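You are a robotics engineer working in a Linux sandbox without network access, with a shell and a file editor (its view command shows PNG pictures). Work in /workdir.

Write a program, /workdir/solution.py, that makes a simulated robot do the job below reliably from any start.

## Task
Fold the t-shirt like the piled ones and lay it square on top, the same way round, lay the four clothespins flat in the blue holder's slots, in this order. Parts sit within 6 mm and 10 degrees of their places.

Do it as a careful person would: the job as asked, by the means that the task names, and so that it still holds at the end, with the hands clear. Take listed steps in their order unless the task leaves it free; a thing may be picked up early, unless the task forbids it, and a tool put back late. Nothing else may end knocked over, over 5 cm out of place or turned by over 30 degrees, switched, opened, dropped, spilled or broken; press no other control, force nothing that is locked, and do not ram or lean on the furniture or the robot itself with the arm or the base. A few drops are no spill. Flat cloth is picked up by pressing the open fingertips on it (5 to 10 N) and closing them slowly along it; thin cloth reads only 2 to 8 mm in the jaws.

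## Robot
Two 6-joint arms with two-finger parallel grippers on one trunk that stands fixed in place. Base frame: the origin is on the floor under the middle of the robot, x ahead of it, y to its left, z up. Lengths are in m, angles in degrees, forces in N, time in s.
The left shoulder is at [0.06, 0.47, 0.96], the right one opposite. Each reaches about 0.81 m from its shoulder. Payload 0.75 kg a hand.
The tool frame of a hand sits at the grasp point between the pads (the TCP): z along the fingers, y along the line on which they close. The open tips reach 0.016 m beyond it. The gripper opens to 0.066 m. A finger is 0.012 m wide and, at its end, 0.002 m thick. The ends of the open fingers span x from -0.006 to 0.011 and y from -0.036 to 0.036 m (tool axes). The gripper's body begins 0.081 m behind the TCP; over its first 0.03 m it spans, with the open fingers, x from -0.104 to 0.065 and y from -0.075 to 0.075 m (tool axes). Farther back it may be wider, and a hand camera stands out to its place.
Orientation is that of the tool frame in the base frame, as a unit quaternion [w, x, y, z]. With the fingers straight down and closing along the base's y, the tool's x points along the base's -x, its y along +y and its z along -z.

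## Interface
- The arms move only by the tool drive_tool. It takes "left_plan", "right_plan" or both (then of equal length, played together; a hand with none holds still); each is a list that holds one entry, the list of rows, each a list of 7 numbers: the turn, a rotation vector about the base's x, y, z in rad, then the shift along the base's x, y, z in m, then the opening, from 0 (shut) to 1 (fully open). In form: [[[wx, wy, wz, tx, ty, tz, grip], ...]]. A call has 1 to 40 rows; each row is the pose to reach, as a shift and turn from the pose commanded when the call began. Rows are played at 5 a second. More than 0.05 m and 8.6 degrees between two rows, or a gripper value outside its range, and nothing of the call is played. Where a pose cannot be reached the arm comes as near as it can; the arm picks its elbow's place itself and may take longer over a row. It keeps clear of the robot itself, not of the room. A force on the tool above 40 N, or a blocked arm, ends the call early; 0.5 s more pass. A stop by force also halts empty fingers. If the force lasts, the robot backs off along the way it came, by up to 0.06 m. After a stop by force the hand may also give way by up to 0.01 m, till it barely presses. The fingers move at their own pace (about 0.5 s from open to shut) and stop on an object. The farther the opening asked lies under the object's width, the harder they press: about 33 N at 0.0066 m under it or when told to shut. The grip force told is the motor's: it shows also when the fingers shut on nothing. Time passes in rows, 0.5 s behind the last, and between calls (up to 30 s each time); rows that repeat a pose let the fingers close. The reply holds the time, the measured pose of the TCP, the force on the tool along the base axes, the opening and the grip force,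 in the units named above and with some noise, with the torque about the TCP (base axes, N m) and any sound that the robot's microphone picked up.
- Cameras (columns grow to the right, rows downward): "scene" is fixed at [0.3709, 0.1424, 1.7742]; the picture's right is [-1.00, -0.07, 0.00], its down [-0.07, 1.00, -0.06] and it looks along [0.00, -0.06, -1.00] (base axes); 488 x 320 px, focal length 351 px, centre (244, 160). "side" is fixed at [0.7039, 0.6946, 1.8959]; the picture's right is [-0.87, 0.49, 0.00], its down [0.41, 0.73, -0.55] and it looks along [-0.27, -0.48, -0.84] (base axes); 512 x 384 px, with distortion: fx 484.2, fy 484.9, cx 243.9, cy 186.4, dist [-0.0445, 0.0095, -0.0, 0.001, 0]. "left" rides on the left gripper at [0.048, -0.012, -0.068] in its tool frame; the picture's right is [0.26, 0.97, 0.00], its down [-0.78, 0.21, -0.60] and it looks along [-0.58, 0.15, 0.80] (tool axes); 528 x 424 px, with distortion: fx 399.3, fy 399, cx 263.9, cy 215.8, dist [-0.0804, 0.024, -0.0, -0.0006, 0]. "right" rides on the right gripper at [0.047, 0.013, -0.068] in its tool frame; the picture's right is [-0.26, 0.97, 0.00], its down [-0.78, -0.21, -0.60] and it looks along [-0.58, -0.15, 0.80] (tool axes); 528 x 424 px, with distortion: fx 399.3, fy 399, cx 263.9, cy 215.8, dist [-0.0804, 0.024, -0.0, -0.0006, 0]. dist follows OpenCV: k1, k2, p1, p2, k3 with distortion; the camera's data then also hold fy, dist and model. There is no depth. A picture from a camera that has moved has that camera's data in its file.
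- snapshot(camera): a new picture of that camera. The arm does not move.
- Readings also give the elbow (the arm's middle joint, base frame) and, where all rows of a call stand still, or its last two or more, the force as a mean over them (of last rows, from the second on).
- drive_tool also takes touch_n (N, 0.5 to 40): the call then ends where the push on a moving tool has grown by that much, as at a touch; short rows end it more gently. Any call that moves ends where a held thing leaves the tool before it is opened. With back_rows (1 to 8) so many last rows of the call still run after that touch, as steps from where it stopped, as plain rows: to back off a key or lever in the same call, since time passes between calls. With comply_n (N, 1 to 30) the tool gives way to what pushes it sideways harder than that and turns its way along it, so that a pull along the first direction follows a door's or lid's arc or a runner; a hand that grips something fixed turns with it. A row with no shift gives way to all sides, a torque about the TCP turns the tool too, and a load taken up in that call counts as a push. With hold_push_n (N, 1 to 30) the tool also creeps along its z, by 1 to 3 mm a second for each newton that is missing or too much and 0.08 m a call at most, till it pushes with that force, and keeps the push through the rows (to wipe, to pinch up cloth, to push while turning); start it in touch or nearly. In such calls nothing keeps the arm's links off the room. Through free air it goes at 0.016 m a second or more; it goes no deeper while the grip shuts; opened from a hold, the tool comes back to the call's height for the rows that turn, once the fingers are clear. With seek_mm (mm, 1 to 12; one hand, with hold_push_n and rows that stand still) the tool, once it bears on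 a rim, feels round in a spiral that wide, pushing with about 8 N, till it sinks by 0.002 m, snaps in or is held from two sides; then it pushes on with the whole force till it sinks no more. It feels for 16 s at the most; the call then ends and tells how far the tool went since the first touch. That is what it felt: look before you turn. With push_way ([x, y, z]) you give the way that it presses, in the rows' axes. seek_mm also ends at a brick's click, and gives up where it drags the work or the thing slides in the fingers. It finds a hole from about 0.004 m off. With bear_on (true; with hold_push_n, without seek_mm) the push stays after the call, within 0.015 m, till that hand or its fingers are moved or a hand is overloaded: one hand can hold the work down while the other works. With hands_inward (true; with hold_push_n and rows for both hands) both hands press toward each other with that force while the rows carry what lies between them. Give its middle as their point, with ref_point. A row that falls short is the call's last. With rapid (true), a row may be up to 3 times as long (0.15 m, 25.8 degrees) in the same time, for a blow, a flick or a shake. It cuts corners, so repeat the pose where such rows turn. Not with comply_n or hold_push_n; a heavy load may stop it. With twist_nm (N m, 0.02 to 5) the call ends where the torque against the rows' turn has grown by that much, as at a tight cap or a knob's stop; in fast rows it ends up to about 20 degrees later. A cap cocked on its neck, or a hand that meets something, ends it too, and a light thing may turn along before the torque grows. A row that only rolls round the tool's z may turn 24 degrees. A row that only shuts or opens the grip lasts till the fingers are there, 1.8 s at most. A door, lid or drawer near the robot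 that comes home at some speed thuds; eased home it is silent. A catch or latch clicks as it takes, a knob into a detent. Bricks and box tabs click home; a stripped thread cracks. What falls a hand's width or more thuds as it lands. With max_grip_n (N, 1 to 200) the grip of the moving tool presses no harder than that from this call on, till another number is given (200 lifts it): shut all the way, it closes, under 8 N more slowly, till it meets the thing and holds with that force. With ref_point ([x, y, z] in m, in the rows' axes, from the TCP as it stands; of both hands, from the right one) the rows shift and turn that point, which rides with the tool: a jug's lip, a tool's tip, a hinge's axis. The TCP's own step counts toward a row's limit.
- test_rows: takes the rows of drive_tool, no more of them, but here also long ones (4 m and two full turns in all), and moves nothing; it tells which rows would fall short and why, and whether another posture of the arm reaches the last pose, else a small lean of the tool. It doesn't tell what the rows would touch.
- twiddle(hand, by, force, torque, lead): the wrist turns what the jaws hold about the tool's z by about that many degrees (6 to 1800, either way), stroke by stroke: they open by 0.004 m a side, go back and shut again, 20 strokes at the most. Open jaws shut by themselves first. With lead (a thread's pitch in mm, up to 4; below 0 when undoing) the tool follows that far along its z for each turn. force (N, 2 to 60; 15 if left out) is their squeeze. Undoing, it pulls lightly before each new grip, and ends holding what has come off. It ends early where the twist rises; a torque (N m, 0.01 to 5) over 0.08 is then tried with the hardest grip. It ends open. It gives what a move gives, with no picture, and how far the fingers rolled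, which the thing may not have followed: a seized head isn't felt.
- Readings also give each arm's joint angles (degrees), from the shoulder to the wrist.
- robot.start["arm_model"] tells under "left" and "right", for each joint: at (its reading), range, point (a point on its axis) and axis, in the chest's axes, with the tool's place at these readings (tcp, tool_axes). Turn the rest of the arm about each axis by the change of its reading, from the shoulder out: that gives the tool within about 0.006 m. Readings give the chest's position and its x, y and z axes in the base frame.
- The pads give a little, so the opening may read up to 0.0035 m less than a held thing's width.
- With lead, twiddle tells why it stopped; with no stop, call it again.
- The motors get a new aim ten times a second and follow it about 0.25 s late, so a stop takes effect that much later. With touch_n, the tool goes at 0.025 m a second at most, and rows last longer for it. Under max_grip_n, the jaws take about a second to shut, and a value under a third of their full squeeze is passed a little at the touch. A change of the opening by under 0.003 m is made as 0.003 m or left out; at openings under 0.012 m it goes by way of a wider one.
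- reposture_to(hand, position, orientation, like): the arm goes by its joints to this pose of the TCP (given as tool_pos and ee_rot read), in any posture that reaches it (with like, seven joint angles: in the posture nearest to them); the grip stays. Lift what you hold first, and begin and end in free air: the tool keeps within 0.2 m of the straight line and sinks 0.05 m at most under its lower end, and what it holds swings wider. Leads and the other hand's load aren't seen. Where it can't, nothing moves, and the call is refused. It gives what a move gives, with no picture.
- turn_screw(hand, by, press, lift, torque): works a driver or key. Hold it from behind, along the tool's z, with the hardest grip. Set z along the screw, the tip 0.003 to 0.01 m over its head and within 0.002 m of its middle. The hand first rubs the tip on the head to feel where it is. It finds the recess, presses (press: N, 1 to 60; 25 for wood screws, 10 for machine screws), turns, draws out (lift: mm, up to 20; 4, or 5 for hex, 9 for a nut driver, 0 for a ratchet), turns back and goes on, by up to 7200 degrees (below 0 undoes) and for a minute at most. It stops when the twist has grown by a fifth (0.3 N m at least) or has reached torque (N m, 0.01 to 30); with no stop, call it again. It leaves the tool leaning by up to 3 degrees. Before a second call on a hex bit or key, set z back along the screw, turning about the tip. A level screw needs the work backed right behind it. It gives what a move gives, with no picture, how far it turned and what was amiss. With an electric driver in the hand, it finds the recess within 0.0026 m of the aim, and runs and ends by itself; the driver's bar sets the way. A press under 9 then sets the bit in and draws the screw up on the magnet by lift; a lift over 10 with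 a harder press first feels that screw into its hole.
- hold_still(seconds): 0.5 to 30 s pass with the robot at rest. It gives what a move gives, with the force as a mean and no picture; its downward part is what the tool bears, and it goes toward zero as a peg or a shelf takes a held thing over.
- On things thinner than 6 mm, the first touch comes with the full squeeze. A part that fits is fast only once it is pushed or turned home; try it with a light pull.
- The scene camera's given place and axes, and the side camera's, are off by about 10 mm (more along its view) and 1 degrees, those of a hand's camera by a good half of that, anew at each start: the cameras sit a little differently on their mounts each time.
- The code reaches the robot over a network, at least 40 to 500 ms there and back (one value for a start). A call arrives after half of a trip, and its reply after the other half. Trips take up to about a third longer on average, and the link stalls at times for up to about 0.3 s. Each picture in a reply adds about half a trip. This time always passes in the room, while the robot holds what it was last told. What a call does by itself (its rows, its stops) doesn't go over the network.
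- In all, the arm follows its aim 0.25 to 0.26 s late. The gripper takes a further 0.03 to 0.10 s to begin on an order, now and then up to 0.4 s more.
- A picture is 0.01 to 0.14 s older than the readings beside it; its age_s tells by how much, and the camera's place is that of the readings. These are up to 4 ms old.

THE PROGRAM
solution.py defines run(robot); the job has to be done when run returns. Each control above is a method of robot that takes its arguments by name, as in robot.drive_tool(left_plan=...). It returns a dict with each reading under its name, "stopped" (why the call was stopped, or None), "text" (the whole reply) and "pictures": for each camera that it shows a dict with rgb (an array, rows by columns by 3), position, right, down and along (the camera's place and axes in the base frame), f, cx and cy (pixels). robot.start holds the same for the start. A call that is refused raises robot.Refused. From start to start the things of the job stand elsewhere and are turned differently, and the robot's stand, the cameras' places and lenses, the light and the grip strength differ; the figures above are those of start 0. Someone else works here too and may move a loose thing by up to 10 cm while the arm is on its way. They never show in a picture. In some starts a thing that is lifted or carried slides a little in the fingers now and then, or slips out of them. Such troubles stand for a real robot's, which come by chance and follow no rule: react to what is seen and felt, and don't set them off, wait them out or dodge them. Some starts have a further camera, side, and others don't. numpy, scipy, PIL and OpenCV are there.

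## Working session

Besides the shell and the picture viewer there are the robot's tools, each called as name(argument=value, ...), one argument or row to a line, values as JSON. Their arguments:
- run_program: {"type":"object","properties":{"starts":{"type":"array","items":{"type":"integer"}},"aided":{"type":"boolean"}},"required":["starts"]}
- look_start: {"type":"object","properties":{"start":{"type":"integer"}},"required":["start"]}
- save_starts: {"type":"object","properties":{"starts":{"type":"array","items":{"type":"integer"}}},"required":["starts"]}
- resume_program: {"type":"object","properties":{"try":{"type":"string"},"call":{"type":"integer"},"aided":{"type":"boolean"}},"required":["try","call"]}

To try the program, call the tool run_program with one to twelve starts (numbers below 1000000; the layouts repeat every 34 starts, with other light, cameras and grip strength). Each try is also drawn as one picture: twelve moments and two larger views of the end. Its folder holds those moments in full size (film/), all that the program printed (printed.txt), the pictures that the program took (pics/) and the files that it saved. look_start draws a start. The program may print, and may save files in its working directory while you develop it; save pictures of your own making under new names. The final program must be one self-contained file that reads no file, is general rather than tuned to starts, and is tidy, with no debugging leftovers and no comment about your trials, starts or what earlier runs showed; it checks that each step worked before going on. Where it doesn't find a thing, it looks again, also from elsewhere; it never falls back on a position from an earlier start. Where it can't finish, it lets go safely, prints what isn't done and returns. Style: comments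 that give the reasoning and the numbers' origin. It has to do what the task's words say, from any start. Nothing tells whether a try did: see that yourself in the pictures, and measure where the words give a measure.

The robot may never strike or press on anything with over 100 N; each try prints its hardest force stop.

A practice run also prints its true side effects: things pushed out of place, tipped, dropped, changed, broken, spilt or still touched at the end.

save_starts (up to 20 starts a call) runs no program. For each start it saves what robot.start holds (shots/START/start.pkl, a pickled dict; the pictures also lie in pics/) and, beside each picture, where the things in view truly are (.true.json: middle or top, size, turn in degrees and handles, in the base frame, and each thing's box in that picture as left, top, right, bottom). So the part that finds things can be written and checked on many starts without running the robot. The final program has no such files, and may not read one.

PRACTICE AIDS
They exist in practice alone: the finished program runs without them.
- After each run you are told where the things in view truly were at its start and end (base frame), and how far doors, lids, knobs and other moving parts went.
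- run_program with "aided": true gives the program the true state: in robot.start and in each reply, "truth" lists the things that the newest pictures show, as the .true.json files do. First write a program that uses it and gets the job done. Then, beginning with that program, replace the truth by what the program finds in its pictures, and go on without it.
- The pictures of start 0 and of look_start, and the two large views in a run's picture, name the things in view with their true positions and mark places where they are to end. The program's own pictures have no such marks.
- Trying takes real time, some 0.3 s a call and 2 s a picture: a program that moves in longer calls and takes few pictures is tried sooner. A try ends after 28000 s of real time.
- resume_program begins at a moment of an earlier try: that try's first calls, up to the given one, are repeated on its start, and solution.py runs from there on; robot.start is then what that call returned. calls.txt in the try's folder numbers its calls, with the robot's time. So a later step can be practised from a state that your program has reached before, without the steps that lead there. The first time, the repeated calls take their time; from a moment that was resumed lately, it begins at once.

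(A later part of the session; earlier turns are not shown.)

```bash
cd /workdir; ls dev; cat dev/f8*.py; cat dev/y9.py
```

```text
base.py
cam.py
dbg.py
e1.py
e2.py
e3.py
e4.py
e5.py
f1_geom.py
f2_cam.py
f3_arm.py
f4_calib.py
f5_find.py
f6_survey.py
f7_cloth.py
f8_pins.py
f9_run.py
hooks.py
kin.py
res.py
vars.py
x1.py
x2.py
x3.py
x4.py
x5.py
x6.py
x7.py
x8.py
xc.py
xd.py
xe.py
y1.py
y2.py
y3.py
y4.py
y5.py
y6.py
y7.py
y8.py
y9.py
z1.py
z2.py
z3.py
# ---------------------------------------------------------------- pins

PIN_GRIP = 0.009                       # fingertips over a pin's underside: in a slot they stay 2 mm over the ribs
PIN_OPENING = 0.03                     # 7 mm to spare on either side of a pin
PIN_FORCE = 15                         # half the full squeeze: ample for a few grams, and a pin's jaws stay shut
PIN_REACH = 0.64                       # farther from a shoulder, the fingers lean too much to take a pin squarely
ROLL = 54                              # a square bar tips over past 45 degrees; the gripper still clears the table

# How a pin lies in the hand: how far its middle is ahead of the fingertips, their lean along it,
# and whether it lay on its side.
Hold = namedtuple("Hold", "ahead lean on_side")


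def clearance(pin, polygons, half=0.042):
    """How far a pin's axis stays outside all of some convex polygons."""
    points = np.array([pin(u, 0)[:2] for u in (-half, 0, half)])
    return min((signed_distance(points, polygon).min() for polygon in polygons), default=1.0)


def lies_in(slot, pin, along, across):
    """Whether a pin's middle is this near a slot's along it, and both its ends this near across it."""
    ends = slot.local([pin(-0.03, 0), pin(0.03, 0)])
    return abs(ends[:, 0].mean()) < along and abs(ends[:, 1]).max() < across


def holds_pin(arm):
    """The jaws read 13.5 to 15.5 mm on a pin's middle, and 12 mm on its nose."""
    return 0.0128 < arm.gap < 0.021


class Pins:
    """The work on the clothespins. The right arm does it; the left one brings in those that lie too far for it."""

    def __init__(self, left, right, scene):
        self.left, self.right, self.scene = left, right, scene
        self.put_off = []              # the places of pins that have given trouble

    def off_holder(self, pin):
        return signed_distance(self.scene.holder.local([pin.origin]), HOLDER)[0]

    def on_table(self, pins):
        """Those of some pins that lie neither on the holder nor, as a part of the print may seem to, on the pile."""
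        return [pin for pin in pins if self.off_holder(pin) > 0.005
                and signed_distance(self.scene.pile.local([pin.origin]), PILE)[0] > -0.01]

    def trouble(self, pin):
        """Pins near the holder go first, and those that have given trouble last."""
        return self.off_holder(pin) + sum(apart(pin.origin, other.origin) < 0.018 for other in self.put_off)

    def arm_for(self, pin):
        far = self.right.distance(pin.origin) > max(PIN_REACH, self.left.distance(pin.origin))
        return self.left if far else self.right

    def look(self, arm, place, height=0.0, aside=0.03):
        """A close picture along a frame. The camera rides `aside` of what it shows; this puts it straight above."""
        yaw = arm.easy_yaw(place.origin, place.yaw)
        arm.rise(0.12)
        return arm.view(place(0, 0, height) - unit(yaw + 90) * aside * MIRROR[arm.side], 0.23, yaw)

    def note_loose(self, picture, near):
        """Bring the list of loose pins up to date with a picture."""
        seen = self.on_table(find_pins(picture, near, 0.14))
        self.scene.loose = seen + [pin for pin in self.scene.loose
                                   if not nearest(seen, pin.origin, 0.018) and apart(pin.origin, near) > 0.018]

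    def search(self, count):
        """Look over the table till this many loose pins are known."""
        for pictures in scan(self.right, self.scene.shirt):
            self.scene.holder = find_holder(pictures) or self.scene.holder
            self.scene.loose, sure = map(self.on_table, pins_in(pictures))
            if len(sure) >= count:
                self.scene.loose = sure
                return

    def pick(self, arm, pin, height=0.0):
        """Lift the pin at or near a frame. Returns its hold, or None if it was not got."""
        for _ in range(3):
            picture = self.look(arm, pin, height)
            self.note_loose(picture, pin.origin)
            seen = nearest(find_pins(picture, pin.origin, 0.08, height), pin.origin, 0.025)
            if not seen:
                return None
            shift, pin = apart(seen.origin, pin.origin), seen
            if shift < 0.012:
                break
        yaw = arm.easy_yaw(pin.origin, pin.yaw)
        tip, R = arm.reaching(pin(0, 0, height + PIN_GRIP), tool_axes(yaw))
        arm.move([(tip + UP * 0.05, R)], PIN_OPENING / FULL_GAP)
        # A hand that stays high has a finger on something. On the holder, that may be a pin under this one.
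        if arm.lower(tip, R, [0.028, 0.014, 0.005, 0.0]) or height:
            arm.set_gap(0, max_grip_n=PIN_FORCE)
        hold = Hold((pin.origin - arm.tip) @ unit(yaw),                # sideways, the jaws centre it
                    np.degrees(np.arctan2(arm.axes[:, 2] @ unit(yaw), -arm.axes[2, 2])),
                    pin_shape(picture, pin, height)[0] < FLAT_HOLLOW / 2)
        mark(self, "shape", (picture, pin, height))
        if holds_pin(arm):
            arm.rise(0.05)
        if not holds_pin(arm):
            self.release(arm)
            self.put_off.append(pin)
            return None
        self.scene.loose = [other for other in self.scene.loose if apart(other.origin, pin.origin) > 0.018]
        return hold

    def laying_pose(self, arm, hold, place, height):
        """The pose that puts the held pin level at a frame, with its underside this high."""
        yaw = arm.easy_yaw(place.origin, place.yaw)
        return arm.reaching(place(0, 0, height + PIN_GRIP) - unit(yaw) * hold.ahead, tool_axes(yaw, hold.lean))

    def bring(self, arm, tip, R):
        """Carry the held pin to just over a pose. False if it slipped out on the way."""
        # Carried low, a pin that slips does not bounce far; near the pile it has to go higher.
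        clear = signed_distance(self.scene.pile.local(np.linspace(arm.tip, tip, 12)), PILE).min()
        level = 0.05 if clear > 0.07 else 0.13
        arm.rise(level)
        arm.travel(np.r_[tip[:2], TABLE + level], R)
        arm.lower(tip, R, [0.025, 0.015])
        return arm.gap > 0.007

    def release(self, arm):
        """Let a pin go. Low down the jaws open only as wide as a slot: wedged in one, they would lift the holder.

        Jaws that will not open wider after a small rise are still in it. They shut to a pin's width and rise again.
        """
        tip, R = arm.tip, arm.axes
        arm.set_gap(max(arm.gap, 0.0178))
        for up in (0.006, 0.011, 0.016, 0.024):
            arm.move([(tip + UP * up, R)], pace=0.1)
            arm.set_gap(max(arm.gap, 0.027))
            mark(self, "opened", (arm, tip))
            if arm.gap > 0.0245:
                break
            arm.set_gap(0.016)
            mark(self, "eased", (arm, tip))
        arm.move([(tip + UP * up, R) for up in (0.026, 0.05)], pace=0.5)

    def put_down(self, arm, hold, place):
        tip, R = self.laying_pose(arm, hold, place, 0.002)
        if self.bring(arm, tip, R):
            arm.lower(tip, R, [0.008, 0.003, 0.0])
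            self.release(arm)
            self.note_loose(self.look(arm, place), place.origin)

    def sinks(self, tip, R):
        """Lower the held pin to a pose. False if it meets a rib 7 mm higher, which pushes back with about 10 N."""
        for height in (0.01, 0.004, 0.001):
            self.right.lower(tip, R, [height])
            mark(self, "sink", (tip, height))
            if self.right.force[2] > 7:
                return False
        return True

    def put_in_slot(self, hold, slot):
        """Set the held pin on a slot's floor; dropped from over the ribs, it may stay leaning on one."""
        right = self.right
        if not self.bring(right, *self.laying_pose(right, hold, slot, SLOT_FLOOR)):
            return
        for u, v in ((0, 0), (0.003, 0), (-0.003, 0), (0, 0.003), (0, -0.003)):
            tip, R = self.laying_pose(right, hold, slot.shifted(u, v), SLOT_FLOOR)
            if u or v:
                right.move([(right.tip + UP * 0.015, R), (tip + UP * 0.024, R), (tip + UP * 0.016, R)], pace=0.5)
            if self.sinks(tip, R):
                return self.release(right)
        self.put_by_holder(hold)

    def roll_over(self, hold):
        """Lay the held pin down a quarter turn rolled: the hand leans across it till it stands on an edge, past its
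        balance, and then draws the lower finger from under it."""
        right, place = self.right, self.place_by_holder(behind=0.16)
        if not place or abs(hold.lean) > 5:            # leaning along the pin as well, the gripper would meet the table
            return self.put_by_holder(hold)
        # The pin's lowest edge is 0.012 m under the fingertips; short of the table, it would tip back over them.
        tip, upright = place(0, 0, 0.0105), tool_axes(right.easy_yaw(place.origin, place.yaw))
        R = tipped(ROLL, place.yaw + 90) @ upright
        if self.bring(right, *right.reaching(tip + UP * 0.015, upright)):
            right.lower(tip, R, [0.03, 0.012, 0.004, 0.0])
            right.set_gap(0.021)
            right.move([(tip - place.v * 0.025, R)], pace=0.2)
            right.rise(0.1)
            right.move([right.reaching(right.tip, upright)])
            self.note_loose(self.look(right, place), place.origin)

    def free_places(self, reaching, yaws, taken):
        """Frames on the table that some arms reach, with room for a pin and the fingers beside some polygons."""
        points = self.scene.holder.grid(0.3, 0.012).reshape(-1, 3)
        places = [frame_at(point, yaw) for point in points[signed_distance(points[:, :2], self.scene.table) < 0]
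                  if point[0] > 0.26 and max(arm.distance(point) for arm in reaching) < PIN_REACH - 0.01
                  for yaw in yaws]
        return [place for place in places if clearance(place, taken, 0.03) > 0.026]

    def taken(self, but=None):
        """The polygons of what stands on the table, the flat shirt apart."""
        things = [(self.scene.holder, HOLDER), (self.scene.pile, PILE)]
        return [footprint(thing) for thing in things + [(pin, PIN) for pin in self.scene.loose if pin is not but]]

    def place_by_holder(self, behind=0.0):
        """The free place nearest the holder that has room for a leaning gripper so far `behind` it, or None."""
        taken, holder = self.taken(), self.scene.holder.origin
        places = sorted(self.free_places([self.right], (-90, -60, -30, 0), taken),
                        key=lambda place: apart(place.origin, holder))
        for place in places:
            strips = [place.shifted(0, v) for v in np.linspace(0, -behind, 6)]
            if strips[-1].origin[0] > TRUNK + 0.02 and min(clearance(strip, taken) for strip in strips) > 0.025:
                return place

    def put_by_holder(self, hold):
        """Lay the held pin on the table, to be taken again after the others."""
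        place = self.place_by_holder()
        if not place:
            raise Unfinished("there is no room to lay one of them down")
        self.put_down(self.right, hold, place)
        self.put_off.append(place)

    def set_aside(self, pin, areas=(), blocked=()):
        """Move a pin within the right arm's reach, off `blocked` and as far as possible out of `areas`.

        False if there is no better place for it.
        """
        arm = self.arm_for(pin)
        place = max(self.free_places([arm, self.right], (0, 90), self.taken(but=pin) + list(blocked)), default=None,
                    key=lambda place: min(clearance(place, areas), 0.05) - apart(place.origin, pin.origin) / 20)
        if not place or arm is self.right and clearance(place, areas) < clearance(pin, areas) + 0.01:
            return False
        if arm is self.left:
            self.right.park()
        if hold := self.pick(arm, pin):
            self.put_down(arm, hold, place)
        if arm is self.left:
            arm.park()
        return True

    def clear_away(self, areas):
        """Move the loose pins out of some areas, as far as there is room for them beside the flat shirt."""
        shirt = footprint((self.scene.shirt, SHIRT))
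        for _ in range(10):
            if len(self.scene.loose) < 4:
                self.search(4)
            pins = sorted(self.scene.loose, key=lambda pin: clearance(pin, areas))
            if not any(self.set_aside(pin, areas, [shirt]) for pin in pins if clearance(pin, areas) < 0):
                return

    def check_holder(self):
        """Look at the holder. Returns its empty slots, and the pins that lie on it clearly out of any slot."""
        for _ in range(4):
            picture = self.look(self.right, self.scene.holder.shifted(0, 0, 90), SLOT_FLOOR, aside=0)
            seen = find_holder([picture])
            if not seen:
                self.search(4)
                continue
            shift, self.scene.holder = apart(seen.origin, self.scene.holder.origin), seen
            if shift < 0.012:
                break
        else:
            raise Unfinished("the holder was not found")
        self.note_loose(picture, seen.origin)
        slots = slots_of(seen)
        u, v = np.linspace(-0.04, 0.04, 40)[:, None, None], np.linspace(-0.006, 0.006, 7)[:, None]
        empty = [slot for slot in slots if picture.sample(picture.kinds["wood"], slot(u, v, 0.014)).mean() < 0.1]
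        return empty, [pin for pin in find_pins(picture, seen.origin, 0.11, SLOT_FLOOR)
                       if self.off_holder(pin) < 0.005 and not any(lies_in(slot, pin, 0.01, 0.009) for slot in slots)]

    def misfit(self, slot):
        """Look at a slot from straight above. Returns None if a pin lies flat in it, else where to take one out.

        A pin that is off by more than the slot's play rides on its rim. Within one picture, that shows to 0.5 mm.
        """
        picture = self.look(self.right, slot, SLOT_FLOOR)
        holder = fit_outline([picture], "holder", self.scene.holder, HOLDER, [0.001, HOLDER_TOP])
        slot = nearest(slots_of(holder), slot.origin, 1.0)
        pin = measure_pin(picture, slot, SLOT_FLOOR)
        mark(self, "slot", (picture, slot, pin))
        if not pin:
            return slot
        hollow, width = pin_shape(picture, pin, SLOT_FLOOR)
        return None if lies_in(slot, pin, 0.0033, 0.005) and hollow > FLAT_HOLLOW and width < FLAT_WIDTH else pin

    def take_out(self, pin):
        """Move a pin from the holder to the table, where it shows how it lies."""
        if hold := self.pick(self.right, pin, SLOT_FLOOR):
            self.put_by_holder(hold)

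    def fill_slots(self):
        for _ in range(16):
            empty, astray = self.check_holder()
            mark(self, "holder", (self.scene.holder, empty, astray))
            if astray:
                self.take_out(astray[0])
                continue
            if not empty:
                return
            if not self.scene.loose:
                self.search(len(empty))
            pin = min(self.scene.loose, key=self.trouble, default=None)
            if not pin or self.arm_for(pin) is self.left and self.set_aside(pin):
                continue
            hold = self.pick(self.right, pin)
            if hold and hold.on_side:
                self.roll_over(hold)
            elif hold:
                self.put_in_slot(hold, empty[0])
        raise Unfinished("not all of them are in the holder")

    def fill_holder(self):
        misfits = []
        for _ in range(TRIES):
            for pin in misfits:
                self.take_out(pin)
            self.fill_slots()
            misfits = list(filter(None, map(self.misfit, slots_of(self.scene.holder))))
            if not misfits:
                return
        raise Unfinished("not all of them seem to lie flat in their slots")
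VARIANTS = {3: dict(PIN_GRIP=0.004), 12: dict(PIN_GRIP=0.004), 5: dict(PIN_GRIP=0.002), 20: dict(PIN_GRIP=0.002), 17: dict(DZ=0.005), 30: dict(DZ=0.008), 15: dict(DZ=0.005)}
DZ = 0
Folding.fold_and_lay = Folding.return_pile = lambda self: None
def clear_away(self, areas):
    log('offsets', np.degrees(self.right.offsets).round(2), (self.right.shift * 1000).round(1)); self.right.shift = self.right.shift + UP * DZ
Pins.clear_away = clear_away
```

```bash
cd /workdir; cat dev/f2*.py | head -330; cat build.py; cat dev/hooks.py
```

```text
# ---------------------------------------------------------------- pictures

class Picture:
    """An image with its lens and the camera's place and axes (right, down, along)."""

    def __init__(self, data):
        self.rgb = data["rgb"]
        self.K = np.array([[data["f"], 0, data["cx"]], [0, data.get("fy", data["f"]), data["cy"]], [0, 0, 1]])
        self.dist = np.array(data.get("dist", np.zeros(5)), float)
        self.place = np.array(data["position"], float)
        self.axes = Rotation.from_matrix(np.stack([data["right"], data["down"], data["along"]], 1)).as_matrix()
        self.hidden = np.zeros(self.rgb.shape[:2], bool)       # what the fingers cover

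    def rays(self, pixels):
        """Rays through pixels, in the camera's own axes."""
        if not len(pixels):
            return np.zeros((0, 3))
        flat = cv2.undistortPoints(np.asarray(pixels, float).reshape(-1, 1, 2), self.K, self.dist).reshape(-1, 2)
        return np.c_[flat, np.ones(len(flat))]

    def pixels(self, points):
        seen = (np.asarray(points) - self.place) @ self.axes
        depth = np.maximum(seen[..., 2], 1e-3)
        x, y = seen[..., 0] / depth, seen[..., 1] / depth
        k1, k2, p1, p2, k3 = self.dist
        r2 = np.minimum(x * x + y * y, 1.5)            # the polynomial folds back far outside the frame
        gain = 1 + k1 * r2 + k2 * r2 ** 2 + k3 * r2 ** 3
        x, y = (x * gain + 2 * p1 * x * y + p2 * (r2 + 2 * x * x),
                y * gain + 2 * p2 * x * y + p1 * (r2 + 2 * y * y))
        return np.clip(np.stack([x, y], -1) * self.K.diagonal()[:2] + self.K[:2, 2], -1e4, 1e4)

    def on_plane(self, pixels, z):
        return meet_plane(self.place, self.rays(pixels) @ self.axes.T, z)

    def sample(self, image, points):
        """What an image of this picture's size shows at a grid of points; 0 outside it."""
        at = self.pixels(points).astype(np.float32)
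        return cv2.remap(image.astype(np.float32), at[..., 0], at[..., 1], cv2.INTER_LINEAR)

    def without(self, frame, polygon, height):
        """This picture, with an upright prism in it counted as hidden."""
        corners = self.pixels(np.array([frame(u, v, h) for u, v in polygon for h in (0, height)]))
        mask = cv2.fillConvexPoly(np.zeros(self.hidden.shape, np.uint8), cv2.convexHull(corners.astype(np.int32)), 1)
        self.hidden = self.hidden | grown(mask, 9)
        return self

    @cached_property
    def kinds(self):
        """Masks of cloth, holder, wood and bare table.

        Ratios of colours keep their values in shadow. In redness, cloth gives over 0.15, the table
        under 0.03 and a pin 0.06 to 0.1 more than the table round it. Only the holder is more blue
        than red; where it glares, it is still 0.15 bluer than the table.
        """
        r, g, b = cv2.split(cv2.GaussianBlur(self.rgb.astype(np.float32), (0, 0), 0.8))
        redness, blueness = (r - g) / (r + g + 30), (b - r) / (b + r + 30)
        cloth, table = (redness > 0.125) & (r > 50), (redness < 0.07) & (g > 50) & (blueness < 0.05)
        usual_red, usual_blue = (np.median(tint[table]) if table.any() else 0.0 for tint in (redness, blueness))
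        holder = opened((blueness > 0.05) | ((blueness > usual_blue + 0.15) & (b > 90)), 3)
        holder = ~opened(~np.pad(holder, 51), 51)[51:-51, 51:-51]      # with the pins that lie in it
        table &= ~holder
        # Shadow takes up to 0.04 off the redness of table and pins alike, and so does the holder's blue light.
        around = cv2.blur(np.where(table, redness, usual_red), (5, 5))
        around = np.where(holder, -1, cv2.morphologyEx(around, cv2.MORPH_OPEN, np.ones((71, 71))))    # wider than a pin
        wood = (redness > np.clip(around, usual_red - 0.04, usual_red) + 0.042) & (r > 25)
        wood &= ~grown(opened(redness > 0.17, 9), 9)           # cloth, with its blurred edge
        kinds = {"cloth": cloth, "holder": holder, "wood": wood, "table": table}
        return {kind: opened(mask, 3) & ~self.hidden for kind, mask in kinds.items()}

    def rim(self, kind):
        """Pixels along the line where a kind of thing meets bare table."""
        by_table = grown(self.kinds["table"], 7)
        by_table[:2], by_table[-2:], by_table[:, :2], by_table[:, -2:] = 0, 0, 0, 0
        found = [np.zeros((0, 2))]
        for contour in contours(self.kinds[kind], 150):
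            along = np.roll(contour, -3, 0) - np.roll(contour, 3, 0)
            along = along / np.maximum(np.linalg.norm(along, axis=1), 1e-6)[:, None]
            # A contour runs through a thing's last pixels, about half a pixel inside its edge.
            edge = contour + 0.4 * np.c_[-along[:, 1], along[:, 0]]
            found.append(edge[by_table[contour[:, 1], contour[:, 0]]])
        return np.concatenate(found)

    def cloth_edge(self, near, inward, height):
        """The point on a line through `near` where bare table gives way to cloth, or None if that does not show."""
        line, u = frame_at(near, inward), np.arange(-0.035, 0.035, 0.0005)
        points = line(u[:, None, None], np.linspace(-0.006, 0.006, 7)[:, None], height)
        cloth, table = (self.sample(self.kinds[kind], points).mean(1) > 0.5 for kind in ("cloth", "table"))
        first = cloth.argmax()
        if cloth[first] and table[max(first - 24, 0):first].any():     # up to 12 mm of deep shadow may lie between
            return line(u[first], 0)


def meet_plane(place, rays, z):
    return place + rays * ((z - place[2]) / np.minimum(rays[:, 2], -1e-3))[:, None]


def grown(mask, size):
    return cv2.dilate(mask.astype(np.uint8), np.ones((size, size), np.uint8)) > 0


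def opened(mask, size):
    return cv2.morphologyEx(mask.astype(np.uint8), cv2.MORPH_OPEN, np.ones((size, size), np.uint8)) > 0


def contours(mask, least_area):
    found = cv2.findContours(mask.astype(np.uint8), cv2.RETR_EXTERNAL, cv2.CHAIN_APPROX_NONE)[0]
    return [contour[:, 0] for contour in found if cv2.contourArea(contour) > least_area]


def thinned(points, most):
    return points[np.linspace(0, len(points) - 1, min(most, len(points))).astype(int)]


# The last 30 mm of a finger as the hand camera sees it (tool frame, y counted from the pad).
FINGER = np.array([[0.0134, 0.0144, -0.014], [0.008, -0.0002, 0.016],
                   [-0.0021, -0.0003, 0.016], [-0.0125, 0.0023, -0.014]])


def finger_mask(picture, mount, gap):
    """The pixels that the fingers cover: their edges run on straight to the picture's border."""
    mask = np.zeros(picture.rgb.shape[:2], np.uint8)
    for side in (-1, 1):
        seen = ((FINGER + [0, gap / 2, 0]) * [1, side, 1] - mount[0]) @ mount[1]
        corners = picture.pixels(picture.place + seen @ picture.axes.T)
        corners[[0, 3]] += 12 * (corners[[0, 3]] - corners[[1, 2]])
        cv2.fillPoly(mask, [corners.astype(np.int32)], 1)
    return grown(mask, 9)


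def fit_mount(pictures):
    """A hand camera's true place and axes in the tool frame, from the outline of the open fingers.

    The fingers are what stays dark in all of the camera's pictures: under 0.35 of the usual brightness,
    where the floor has 0.5. Their edge is half way up to the table's.
    """
    first, (place, axes) = pictures[0], pictures[0].given_mount
    value = cv2.GaussianBlur(np.max([p.rgb.max(2) for p in pictures], 0).astype(np.float32), (0, 0), 0.8)
    dark = grown(value < 0.43 * np.median(value), 3) & (value < 0.6 * np.median(value))
    outlines = sorted(contours(dark, 3000), key=lambda outline: outline[:, 0].mean())
    if len(outlines) != 2:
        raise Unfinished("a hand's camera does not show its fingers")
    ends = []
    for outline in outlines:           # each finger's last 85 px, from the corner farthest from the picture's border
        border = ((outline < 3) | (outline > np.array(value.shape[::-1]) - 4)).any(1)
        tip = outline[np.linalg.norm(outline - outline[border].mean(0), axis=1).argmax()]
        ends.append(first.rays([tip, *outline[~border & (np.linalg.norm(outline - tip, axis=1) < 85)]])[:, :2])

    def misses(x, whole):
        """In pixels, of the whole outline or of that corner. Two fingertips fix the camera's place far better
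        than its turn, which is held back."""
        found = [x[:3] / 0.005, x[3:] / 0.003]
        for side, end in zip((-1, 1), ends):
            seen = ((FINGER + [0, first.gap / 2, 0]) * [1, side, 1] - place - x[:3]) @ turn(x[3:]) @ axes
            seen = seen[:, :2] / seen[:, 2:]
            found.append((signed_distance(end, seen[::-side]) if whole else end[0] - seen[1]) * first.K[0, 0])
        return np.concatenate(found)

    x = np.zeros(6)
    for whole, loss in ((False, "linear"), (True, "soft_l1")):
        x = least_squares(misses, x, loss=loss, x_scale=0.005, args=(whole,)).x
    return place + x[:3], turn(x[3:]) @ axes
"""build.py part... : joins dev parts into solution.py ('f' = all final parts); start_id maps saved starts"""
import sys,glob,pickle,os,json
ids=json.load(open('ids.json'))
for f in glob.glob('shots/*/start.pkl'):
    s=int(f.split('/')[1])
    if s not in ids.values():
        ids['%.4f_%.4f_%.4f'%tuple(pickle.load(open(f,'rb'))['pictures']['scene']['position'])]=s
json.dump(ids,open('ids.json','w'))
files=[]
for p in sys.argv[1:]: files+=sorted(glob.glob('dev/f[0-9]*.py')) if p=='f' else sorted(glob.glob(f'dev/f[{p[1:]}]_*.py')) if p[0]=='f' else [f'dev/{p}.py']
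src=''.join(open(f).read().rstrip('\n')+'\n\n\n' for f in files).rstrip('\n')+'\n'
if 'hooks' not in sys.argv and 'keepmarks' not in sys.argv: src=''.join(l for l in src.splitlines(True) if not l.lstrip().startswith('mark(self'))
if 'start_id(' in src:
    src+=f"\nIDS={ids}\ndef start_id(robot):\n    return IDS.get('%.4f_%.4f_%.4f'%tuple(robot.start['pictures']['scene']['position']),-1)\n"
compile(src,'solution.py','exec')
open('solution.py','w').write(src)
JOB = {}; PINS = True
def staged(cls, name, tag):
    f = getattr(cls, name)
    def g(self, *a):
        stage(tag if isinstance(tag, str) else tag(*a)); JOB[cls.__name__] = self; return f(self, *a)
    setattr(cls, name, g)
for n, t in dict(fold_side=lambda s, side: 'L' if side > 0 else 'R', bring_in_right_cuff='D', bring_in_strip='W', fold_hem='H', turn_round='T', lay_on_pile='Y').items(): staged(Folding, n, t)
_sp = Folding.slide_pile
def slide_pile(self, *a):
    if STAGE[0] == 'T': stage('M')
    return _sp(self, *a)
Folding.slide_pile = slide_pile
staged(Scene, '__init__', 'S'); staged(Pins, 'clear_away', 'K'); staged(Pins, 'fill_holder', 'P')
def true_piles():
    return [tf(t).shifted(0, 0, 90) for t in sorted(thing('folded orange t-shirt'), key=lambda t: -t['centre'][2])]
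def beauty(job, tag):
    R, P = job.right, job.scene.pile; stage(tag)
    R.view(P(-0.02, 0, 0.06), 0.36, P.yaw, -22); T = true_piles()
    if T: T = Frame(*T[0].origin[:2], wrap(T[0].yaw, 180)); report(T, tag); log('  centre', err(frame_at(thing('orange t-shirt')[0]['centre'], 0), T)[:2], 'pile', err(T, job.home), 'believed', err(P, T), 'lower', [err(t, T, 180) for t in true_piles()[1:]])
    if tag in 'EF': R.view(P(0, 0, 0.06), 0.27, P.yaw + 75, 45); R.rise(0.2)
_ret = Folding.return_pile
def return_pile(self):
    beauty(self, 'E')
    stage('B')
    try: _ret(self)
    finally: beauty(self, 'F')
Folding.return_pile = return_pile
def mark(job, tag, F):
    robot = job.right.robot
    if tag == 'holder':
        F, empty, astray = F; HT = thing('blue holder')
        if HT: HT = tf(HT[0]); log('holder', err(F, HT, 180), len(empty), [err(p, HT.shifted(0, 0, 90), 180) for p in astray], 'true', [(*err(tf(t), HT.shifted(0, 0, 90), 180), round((t['centre'][2] - TABLE) * 1000), t['tilt']) for t in thing('clothespin') if apart(t['centre'], HT.origin) < 0.08])
    elif tag == 'sink': log('  sink', round(F[1] * 1000), ((job.right.tip - F[0]) * 1000 - [0, 0, F[1] * 1000]).round(1), job.right.force, job.right.gap)
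    elif tag in ('shape', 'slot'):
        pic, pin, h = F if tag == 'shape' else (F[0], F[2], SLOT_FLOOR)
        T = min(thing('clothespin'), key=lambda t: apart(t['centre'], (pin or F[1]).origin), default=None); HT = thing('blue holder')
        more = ''
        if tag == 'slot' and HT and T:
            ST = nearest(slots_of(tf(HT[0])), F[1].origin, 1); own = nearest(slots_of(fit_outline([pic], "holder", job.scene.holder, HOLDER, [0.001, HOLDER_TOP])), F[1].origin, 1)
            ST = frame_at(ST.origin, F[1].yaw + wrap(ST.yaw - F[1].yaw, 180)); more = ('seen', err(pin, F[1], 180), 'own', err(pin, own, 180), 'true', err(tf(T), ST, 180))
        log(' ', tag, pin and (np.array(pin_shape(pic, pin, h)) * [1e6, 1e3]).round(1), T and ('tilt', T['tilt'], 'z', round((T['centre'][2] - TABLE) * 1000)), *more)
    elif tag == 'trials': trials(job, *F)
    elif tag in ('laid', 'taut', 'wiped'):
        fixed(robot, 'right', 'Y' + tag); near_far(F, tag); report(F, tag); show(job.left, tag, F); show(job.right, tag, F)
    elif tag in ('corner', 'cuff', 'top', 'down', 'hung'): pass
    elif tag in ('opened', 'eased'): log('  ', tag, F[0].gap, 'z', round((F[1][2] - TABLE) * 1000, 1), round((F[0].tip[2] - TABLE) * 1000, 1), F[0].force, F[0].reading[F[0].side + '_grasp_force'], F[0].reading['clock'], F[0].reading['stopped'])
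    elif tag == 'tuck': log('  tuck', F)
    elif tag in ('length', 'beyond', 'skew', 'out'): log('  ', tag, round(F * 1000))
    elif tag == 'pile': log('pile', err(F, job.home), [err(t, F, 180) for t in true_piles()])
    elif isinstance(job, Folding):
        name = STAGE[0] + tag; fixed(robot, 'side', name)
        if not thing('orange t-shirt'): fixed(robot, 'scene', name + 's')
        report(F, name)
        if tag not in ('corner', 'cuff'): show(job.left, tag, F); show(job.right, tag, F)
_pinch = pinch
def pinch(grips):
    ok = _pinch(grips)
    for arm, grip in grips.items(): show(arm, f'pinch {ok}', frame_at(grip.edge, grip.inward))
    return ok
_edge = Picture.cloth_edge
def cloth_edge(self, near, inward, h):
    e = _edge(self, near, inward, h); log('  edge', None if e is None else round(1000 * frame_at(near, inward).local(e)[0], 1)); return e
Picture.cloth_edge = cloth_edge
_fit = fit_outline
def fit_outline(ps, kind, frame, polygon, *a, **k):
    f = _fit(ps, kind, frame, polygon, *a, **k)
    if kind == 'cloth': log('  fit', err(f, frame), (np.ptp(f.outline, axis=0) * 1000).round(), round(f.support, 2), f.origin[:2].round(3), round(f.yaw, 1))
    return f
fit_outline.__defaults__ = None
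_pick = Pins.pick
def pick(self, arm, pin, *a):
    m = _pick(self, arm, pin, *a); log('pick', arm.side, pin.origin[:2].round(3), m and (round(m[0] * 1000, 1), round(m[1]), m[2]), arm.gap); return m
Pins.pick = pick
def logged(name):
    f = getattr(Pins, name)
    def g(self, *a):
        log(name); r = f(self, *a); log('  done', name, self.right.gap, self.right.force); return r
    setattr(Pins, name, g)
for n in ('put_down', 'put_in_slot', 'roll_over', 'take_out'): logged(n)
Pins.fill_holder = (lambda f: lambda self: PINS and f(self))(Pins.fill_holder)
_run = run
@guarded
def run(robot):
    globals().update(VARIANTS.get(start_id(robot), {})); log(VARIANTS.get(start_id(robot))); stage('C'); _run(robot)
```

```bash
cd /workdir; cat dev/f3_arm.py; sed -n 1,80p dev/f1_geom.py; cat dev/f9_run.py
```

```text
# ---------------------------------------------------------------- arms

# Both arms, from robot.start["arm_model"]: the shoulder turns and pitches, the elbow
# pitches, the wrist rolls, pitches and rolls. The rolls of the left arm are mirrored.
SHOULDER = {"left": np.array([0.06, 0.47, 0.96]), "right": np.array([0.06, -0.47, 0.96])}
MIRROR = {"left": -1.0, "right": 1.0}
UPPER_ARM, FOREARM, HAND = np.array([0.06, 0.0, 0.3]), 0.3, 0.2
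SHOULDER_STOP, ROLL_STOP = np.radians([70, 175])
# By test_rows, the gripper's body (0.09 behind the fingertips) meets the trunk if its middle comes nearer than this x.
TRUNK = 0.24


def forward(side, q):
    """Fingertip and tool axes at six joint angles."""
    m = MIRROR[side]
    upper = about_z(m * q[0]) @ about_y(q[1])
    fore = upper @ about_y(q[2])
    R = fore @ about_z(m * q[3]) @ about_y(q[4]) @ about_z(m * q[5])
    return SHOULDER[side] + upper @ UPPER_ARM + fore[:, 2] * FOREARM + R @ (TIP + HAND * UP), R


def inverse(side, tip, R, near):
    """Joint angles for a pose, with the elbow up and the wrist's two rolls close to those of `near`."""
    m = MIRROR[side]
    wrist = tip - R @ (TIP + HAND * UP) - SHOULDER[side]
    swing, out = np.arctan2(wrist[1], wrist[0]), np.hypot(wrist[0], wrist[1])
    a, b, crook = np.linalg.norm(UPPER_ARM), FOREARM, np.arctan2(UPPER_ARM[0], UPPER_ARM[2])
    bend = np.arccos(np.clip((wrist @ wrist - a * a - b * b) / (2 * a * b), -1, 1))
    pitch = np.arctan2(out, wrist[2]) - np.arctan2(b * np.sin(bend), a + b * np.cos(bend)) - crook
    W = (about_z(swing) @ about_y(pitch + bend + crook) @ about_z(m * near[3])).T @ R
    # With the wrist straight to within a few degrees the pose says nothing of the forearm's roll: it stays.
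    x, y = W[:2, 2]
    roll = np.arctan2(2 * x * y, x * x - y * y + max(0.06 ** 2 - x * x - y * y, 0)) / 2
    W = about_z(roll).T @ W
    nod = np.arctan2(W[0, 2], W[2, 2])
    W = about_y(nod).T @ W
    last = near[5] + wrap(m * np.arctan2(W[1, 0], W[0, 0]) - near[5], 2 * np.pi)
    return np.array([m * swing, pitch, bend + crook, near[3] + m * roll, nod, last])


# Friction makes each joint stop short of its command by about this much, in the way it last moved.
DEAD_BAND = np.radians([0.35, 0.58, 0.42, 0.22, 0.22, 0.35])
ROW_STEP, ROW_TURN = 0.036, 6.5        # leaves room under drive_tool's 0.05 m and 8.6 degrees for the above


class Arm:
    """One arm, moved in true fingertip poses: its joints' errors and friction are allowed for."""

    def __init__(self, robot, side, reading):
        self.robot, self.side = robot, side
        self.reading = reading         # the newest readings, shared by both arms
        self.grip = float(np.clip(self.gap / FULL_GAP, 0, 1))
        self.offsets = np.zeros(6)     # true minus read joint angles
        self.shift = np.zeros(3)       # true minus told place of the shoulder
        self.slack = np.zeros(6)       # how far each joint's command is ahead of the joint
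        self.mount = None              # the hand camera's place and axes in the tool frame, once calibrated

    @property
    def gap(self):
        return self.reading[self.side + "_finger_gap"]

    @property
    def force(self):
        return np.array(self.reading[self.side + "_contact_force"])

    def read_pose(self):
        w, x, y, z = self.reading[self.side + "_ee_rot"]
        R = Rotation.from_quat([x, y, z, w]).as_matrix()
        return np.array(self.reading[self.side + "_tool_pos"]) + R @ TIP, R

    @property
    def joints(self):
        told = np.radians(self.reading[self.side + "_joint angles"])[[0, 1, 3, 4, 5, 6]]
        return inverse(self.side, *self.read_pose(), told)      # finer than the told angles

    def pose_at(self, q):
        """The true pose at read joint angles."""
        tip, R = forward(self.side, q + self.offsets)
        return tip + self.shift, R

    def joints_at(self, tip, R, near):
        return inverse(self.side, tip - self.shift, R, near + self.offsets) - self.offsets

    @property
    def tip(self):
        return self.pose_at(self.joints)[0]

    @property
    def axes(self):
        return self.pose_at(self.joints)[1]

    def away(self, point):
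        """The heading from the shoulder to a point."""
        return heading_of(point - SHOULDER[self.side])

    def distance(self, point):
        return apart(point, SHOULDER[self.side])

    def easy_yaw(self, point, yaw):
        """Of `yaw` and its opposite, the one that keeps the last joint far from its stops."""
        return self.away(point) + wrap(yaw - self.away(point), 180)

    def spare(self, tip, R):
        """How far a pose is from the arm's limits: the full stretch, low down the shoulder's stop, and the trunk."""
        wrist = tip - R @ (TIP + HAND * UP) - SHOULDER[self.side] - self.shift
        out, height = np.hypot(wrist[..., 0], wrist[..., 1]), wrist[..., 2]
        elbow = about_y(SHOULDER_STOP + self.offsets[1]) @ UPPER_ARM
        low = elbow[0] + np.sqrt(np.maximum(FOREARM ** 2 - (height - elbow[2]) ** 2, 0)) - 0.004 - out
        high = np.linalg.norm(UPPER_ARM) + FOREARM - 0.008 - np.hypot(out, height)
        return np.minimum(np.where(height < 0.09, low, high), tip[..., 0] - 0.09 * R[0, 2] - TRUNK)

    def first_reachable(self, poses, margin=0.015):
        """The first of some poses with this much to spare, else the one with the most."""
        return max(poses, key=lambda pose: min(self.spare(*pose), margin))

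    def reaching(self, tip, R):
        """This pose, its fingers swung as little as it takes toward the slant that reaches farthest out, or in."""
        farthest = tipped(64, self.away(tip) if tip[0] > TRUNK + 0.06 or self.distance(tip) > 0.58 else 180) @ -UP
        axis = np.cross(R[:, 2], farthest)
        swing = axis / max(np.linalg.norm(axis), 1e-9) * np.arctan2(np.linalg.norm(axis), R[:, 2] @ farthest)
        return self.first_reachable([(tip, turn(swing * share) @ R) for share in np.linspace(0, 1, 65)], 0.012)

    def rows_for(self, poses, grips):
        """drive_tool's rows for true poses; the joint commands and slack at their end; where each joint last turned."""
        q, slack, rows = self.joints, self.slack, []
        tip0, R0 = forward(self.side, q + slack)
        last, last_R, turned_at = tip0 - R0 @ TIP, R0, q
        for pose, opening in zip(poses, grips):
            goal = self.joints_at(*pose, q)
            ahead = np.where(abs(goal - q) > np.radians(0.04), np.sign(goal - q) * DEAD_BAND, slack)
            turned_at = np.where(ahead * slack <= 0, q, turned_at)
            q, slack = goal, ahead
            tip, R = forward(self.side, q + slack)
            # Where friction or a joint's stop asks for more than one row may do, later rows catch up.
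            step, swing = tip - R @ TIP - last, rotvec(R @ last_R.T)
            last = last + step * min(1, 0.048 / max(np.linalg.norm(step), 1e-9))
            last_R = turn(swing * min(1, np.radians(8.3) / max(np.linalg.norm(swing), 1e-9))) @ last_R
            rows.append([*rotvec(last_R @ R0.T), *(last - tip0 + R0 @ TIP), opening])
        return rows, (q + slack, slack, turned_at)

    def note_slack(self, command, slack, turned_at):
        """A joint that has clearly moved on trails by its whole dead band; any other by what is left over."""
        moving = (self.joints - turned_at) * np.sign(slack) > np.radians(0.3)
        self.slack = np.where(moving, slack, np.clip(command - self.joints, -DEAD_BAND, DEAD_BAND))

    def send(self, rows, **options):
        return play({self: rows}, **options)

    def move(self, way, grip=None, pace=1.0, **options):
        return move({self: way}, grip, pace, **options)

    def set_gap(self, gap, **options):
        """Open or shut the jaws where they are. A call may end early as cloth shifts in them, so it is repeated."""
        for _ in range(3):
            if self.send([[0] * 6 + [min(gap / FULL_GAP, 1)]] * 2, **options):
                break

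    def lower(self, tip, R, heights):
        """Down to these heights over a pose, a call each: every step takes out the last one's error without a
        joint having to turn back. False if the hand meets something: it then trails and pushes."""
        for height in heights:
            self.move([(tip + UP * height, R)])
            if self.tip[2] > tip[2] + height + 0.005 and self.force[2] > 7:
                return False
        return True

    def travel(self, tip, R, grip=None):
        """Through free air by the joints, which keeps the wrist's rolls off their stops, and not lower than need be."""
        # Of the wrist's two postures, the one that nods forward leads on to far and high poses without a half turn.
        postures = [self.joints_at(tip, R, np.radians([0, 0, 0, roll, 0, 0])) for roll in (0, 50, -50)]
        start, goal = self.joints, max(postures, key=lambda q: q[4] > 0 and abs(q[5]) < ROLL_STOP)
        way, floor = [], min(self.tip[2], tip[2])
        for share in np.linspace(0, 1, int(np.degrees(abs(goal - start)).max() / 12) + 2)[1:]:
            point, axes = self.pose_at(start + (goal - start) * share)
            way.append((np.r_[point[:2], max(point[2], floor)], axes))
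        return self.move(way, grip)

    def rise(self, height):
        """Straight up to at least this height over the table."""
        tip = np.r_[self.tip[:2], TABLE + height]
        if tip[2] > self.tip[2] + 0.005:
            self.move([self.reaching(tip, self.axes)])

    def park(self):
        """Out of the other arm's way and of the cameras' view."""
        self.rise(0.14)
        self.travel(SHOULDER[self.side] + [0.26, -0.02 * MIRROR[self.side], 0.06], tool_axes(0), 1.0)

    def look(self):
        """A new picture from the hand camera, placed where the camera truly is."""
        self.reading.update(self.robot.snapshot(camera=self.side))
        picture = Picture(self.reading["pictures"][self.side])
        tip, R = self.read_pose()
        picture.side, picture.joints, picture.gap = self.side, self.joints, self.gap
        picture.given_mount = R.T @ (picture.place - tip) + TIP, R.T @ picture.axes
        if self.mount:
            picture.place, picture.axes = self.camera_at(picture.joints)
            picture.hidden = finger_mask(picture, self.mount, self.gap)
        return picture

    def camera_at(self, q):
        tip, R = self.pose_at(q)
        return tip + R @ (self.mount[0] - TIP), R @ self.mount[1]

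    def view(self, spot, distance, yaw, lean=-15, grip=1.0):
        """A picture that shows a spot from this distance, in the part that the open fingers leave free.

        The spot lies 25 degrees off the fingers' way, so a lean of -25 looks straight down.
        """
        camera = self.mount[0] - TIP if self.mount else np.array([0.045, 0.012 * MIRROR[self.side], -0.084])
        sight = [0.006, 0, 0] - camera                         # between the fingertips, just short of them
        if self.mount:                 # where they sit high in the picture, lower: 140 rows stay above the spot
            _, down, along = self.mount[1].T
            sight += down * max(-0.19 * sight @ along - sight @ down, 0)
        sight = camera + sight * distance / np.linalg.norm(sight)
        choice = [tipped(more, self.away(spot)) @ tool_axes(yaw, lean) for more in sorted(range(-30, 61, 2), key=abs)]
        self.travel(*self.first_reachable([(spot - R @ sight, R) for R in choice], 0.02), grip)
        return self.look()


def play(plans, **options):
    """Play each arm's rows of turn, shift and opening together. True if they ran to their end."""
    lead = next(iter(plans))
    lead.reading.update(lead.robot.drive_tool(
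        **{arm.side + "_plan": [np.array(rows, float).tolist()] for arm, rows in plans.items()}, **options))
    for arm, rows in plans.items():
        arm.grip = float(rows[-1][6])
        if lead.reading["stopped"]:
            arm.slack = np.zeros(6)    # a stop sets the command to where the tool got
    return not lead.reading["stopped"]


def move(ways, grip=None, pace=1.0, **options):
    """Take arms through poses (tip, axes) in step and in straight lines; the opening goes evenly to `grip`."""
    poses = {arm: [(arm.tip, arm.axes)] for arm in ways}
    for goals in zip(*ways.values()):
        legs = [(arm, *poses[arm][-1], *goal) for arm, goal in zip(ways, goals)]
        n = 1
        for _, tip0, R0, tip, R in legs:
            swing = np.linalg.norm(rotvec(R @ R0.T))
            rows = max((np.linalg.norm(tip - tip0) + TIP[2] * swing) / ROW_STEP, np.degrees(swing) / ROW_TURN)
            n = max(n, int(rows / pace) + 1)
        for arm, tip0, R0, tip, R in legs:
            poses[arm] += [(tip0 + (tip - tip0) * k / n, blend(R0, R, k / n)) for k in range(1, n + 1)]
    count = len(next(iter(poses.values())))
    grips = {arm: np.linspace(arm.grip, arm.grip if grip is None else grip, count) for arm in ways}
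    for first in range(1, count, 40):
        plans = {arm: arm.rows_for(poses[arm][first:first + 40], grips[arm][first:]) for arm in ways}
        if not play({arm: rows for arm, (rows, _) in plans.items()}, **options):
            return False
        for arm, (_, end) in plans.items():
            arm.note_slack(*end)
    return True
"""Fold the t-shirt onto its pile, then lay the four clothespins in the holder's slots.

The arms' readings are degrees off, so both arms are first calibrated on the flat shirt's outline. From then on
everything is found in the hand cameras' pictures, by colour and outline, just before it is touched.
"""
from collections import namedtuple
from functools import cached_property

import cv2
import numpy as np
from scipy.optimize import least_squares
from scipy.spatial.transform import Rotation

# ---------------------------------------------------------------- geometry
# Metres throughout. Headings and leans are in degrees, joint angles in radians.

TABLE = 0.74                                  # height of the table top
UP = np.array([0.0, 0.0, 1.0])
DOWN = np.diag([-1.0, 1.0, -1.0])             # tool axes, fingers down and closing along y
TIP = np.array([0.003, 0.0, 0.016])           # middle of the fingers' ends, tool frame
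FULL_GAP = 0.066


class Unfinished(Exception):
    """A step that could not be done."""


def unit(heading):
    """Level unit vector with this heading."""
    return np.array([np.cos(np.radians(heading)), np.sin(np.radians(heading)), 0.0])


def heading_of(v):
    return float(np.degrees(np.arctan2(v[1], v[0])))


def wrap(angle, period=360.0):
    return (angle + period / 2) % period - period / 2


def turn(rotvec):
    return Rotation.from_rotvec(rotvec).as_matrix()


def rotvec(R):
    return Rotation.from_matrix(R).as_rotvec()


def about_y(a):
    return np.array([[np.cos(a), 0, np.sin(a)], [0, 1, 0], [-np.sin(a), 0, np.cos(a)]])


def about_z(a):
    return np.array([[np.cos(a), -np.sin(a), 0], [np.sin(a), np.cos(a), 0], [0, 0, 1]])


def tipped(lean, toward):
    """The turn that swings downward fingers by `lean` toward a heading."""
    return turn(unit(toward - 90) * np.radians(lean))


def tool_axes(yaw, lean=0.0, toward=None):
    """Fingers down, the camera facing `yaw`, the jaws closing across it; then leaned."""
    return tipped(lean, yaw if toward is None else toward) @ about_z(np.radians(yaw)) @ DOWN


def blend(R0, R1, share):
    return turn(rotvec(R1 @ R0.T) * share) @ R0


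class Frame:
    """A place on the table: u runs along its heading, v to the left of that."""

    def __init__(self, x, y, yaw):
        self.origin, self.yaw = np.array([x, y, TABLE]), yaw
        self.u, self.v = unit(yaw), unit(yaw + 90)

    def __call__(self, u, v, height=0.0):
        return self.origin + u * self.u + v * self.v + height * UP

# ---------------------------------------------------------------- the job

def stand_clear(arms):
    """Set down what the hands hold, open them and park them."""
    for arm in arms:
        if arm.gap < 0.022 and arm.tip[2] > TABLE + 0.11:
            arm.move([arm.reaching(np.r_[arm.tip[:2], TABLE + 0.09], arm.axes)], touch_n=15)
    for arm in arms:
        arm.set_gap(max(arm.gap, 0.035))
    for arm in arms:
        arm.park()


def run(robot):
    reading = dict(robot.start)
    left, right = arms = Arm(robot, "left", reading), Arm(robot, "right", reading)
    try:
        scene = Scene(right, survey_shirt(robot, left, right))
        folding, pins = Folding(left, right, scene), Pins(left, right, scene)
        pins.clear_away(folding.work_areas())
        right.park()
    except (Unfinished, robot.Refused) as reason:
        print(f"Neither the shirt nor the clothespins are done: {reason}")
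        return stand_clear(arms)
    for step, what in ((folding.fold_and_lay, "The shirt is not folded onto the pile"),
                       (folding.return_pile, "The pile is not back in its place"),
                       (pins.fill_holder, "The clothespins are not done")):
        try:
            step()
        except (Unfinished, robot.Refused) as reason:
            print(f"{what}: {reason}")
        stand_clear(arms)
```

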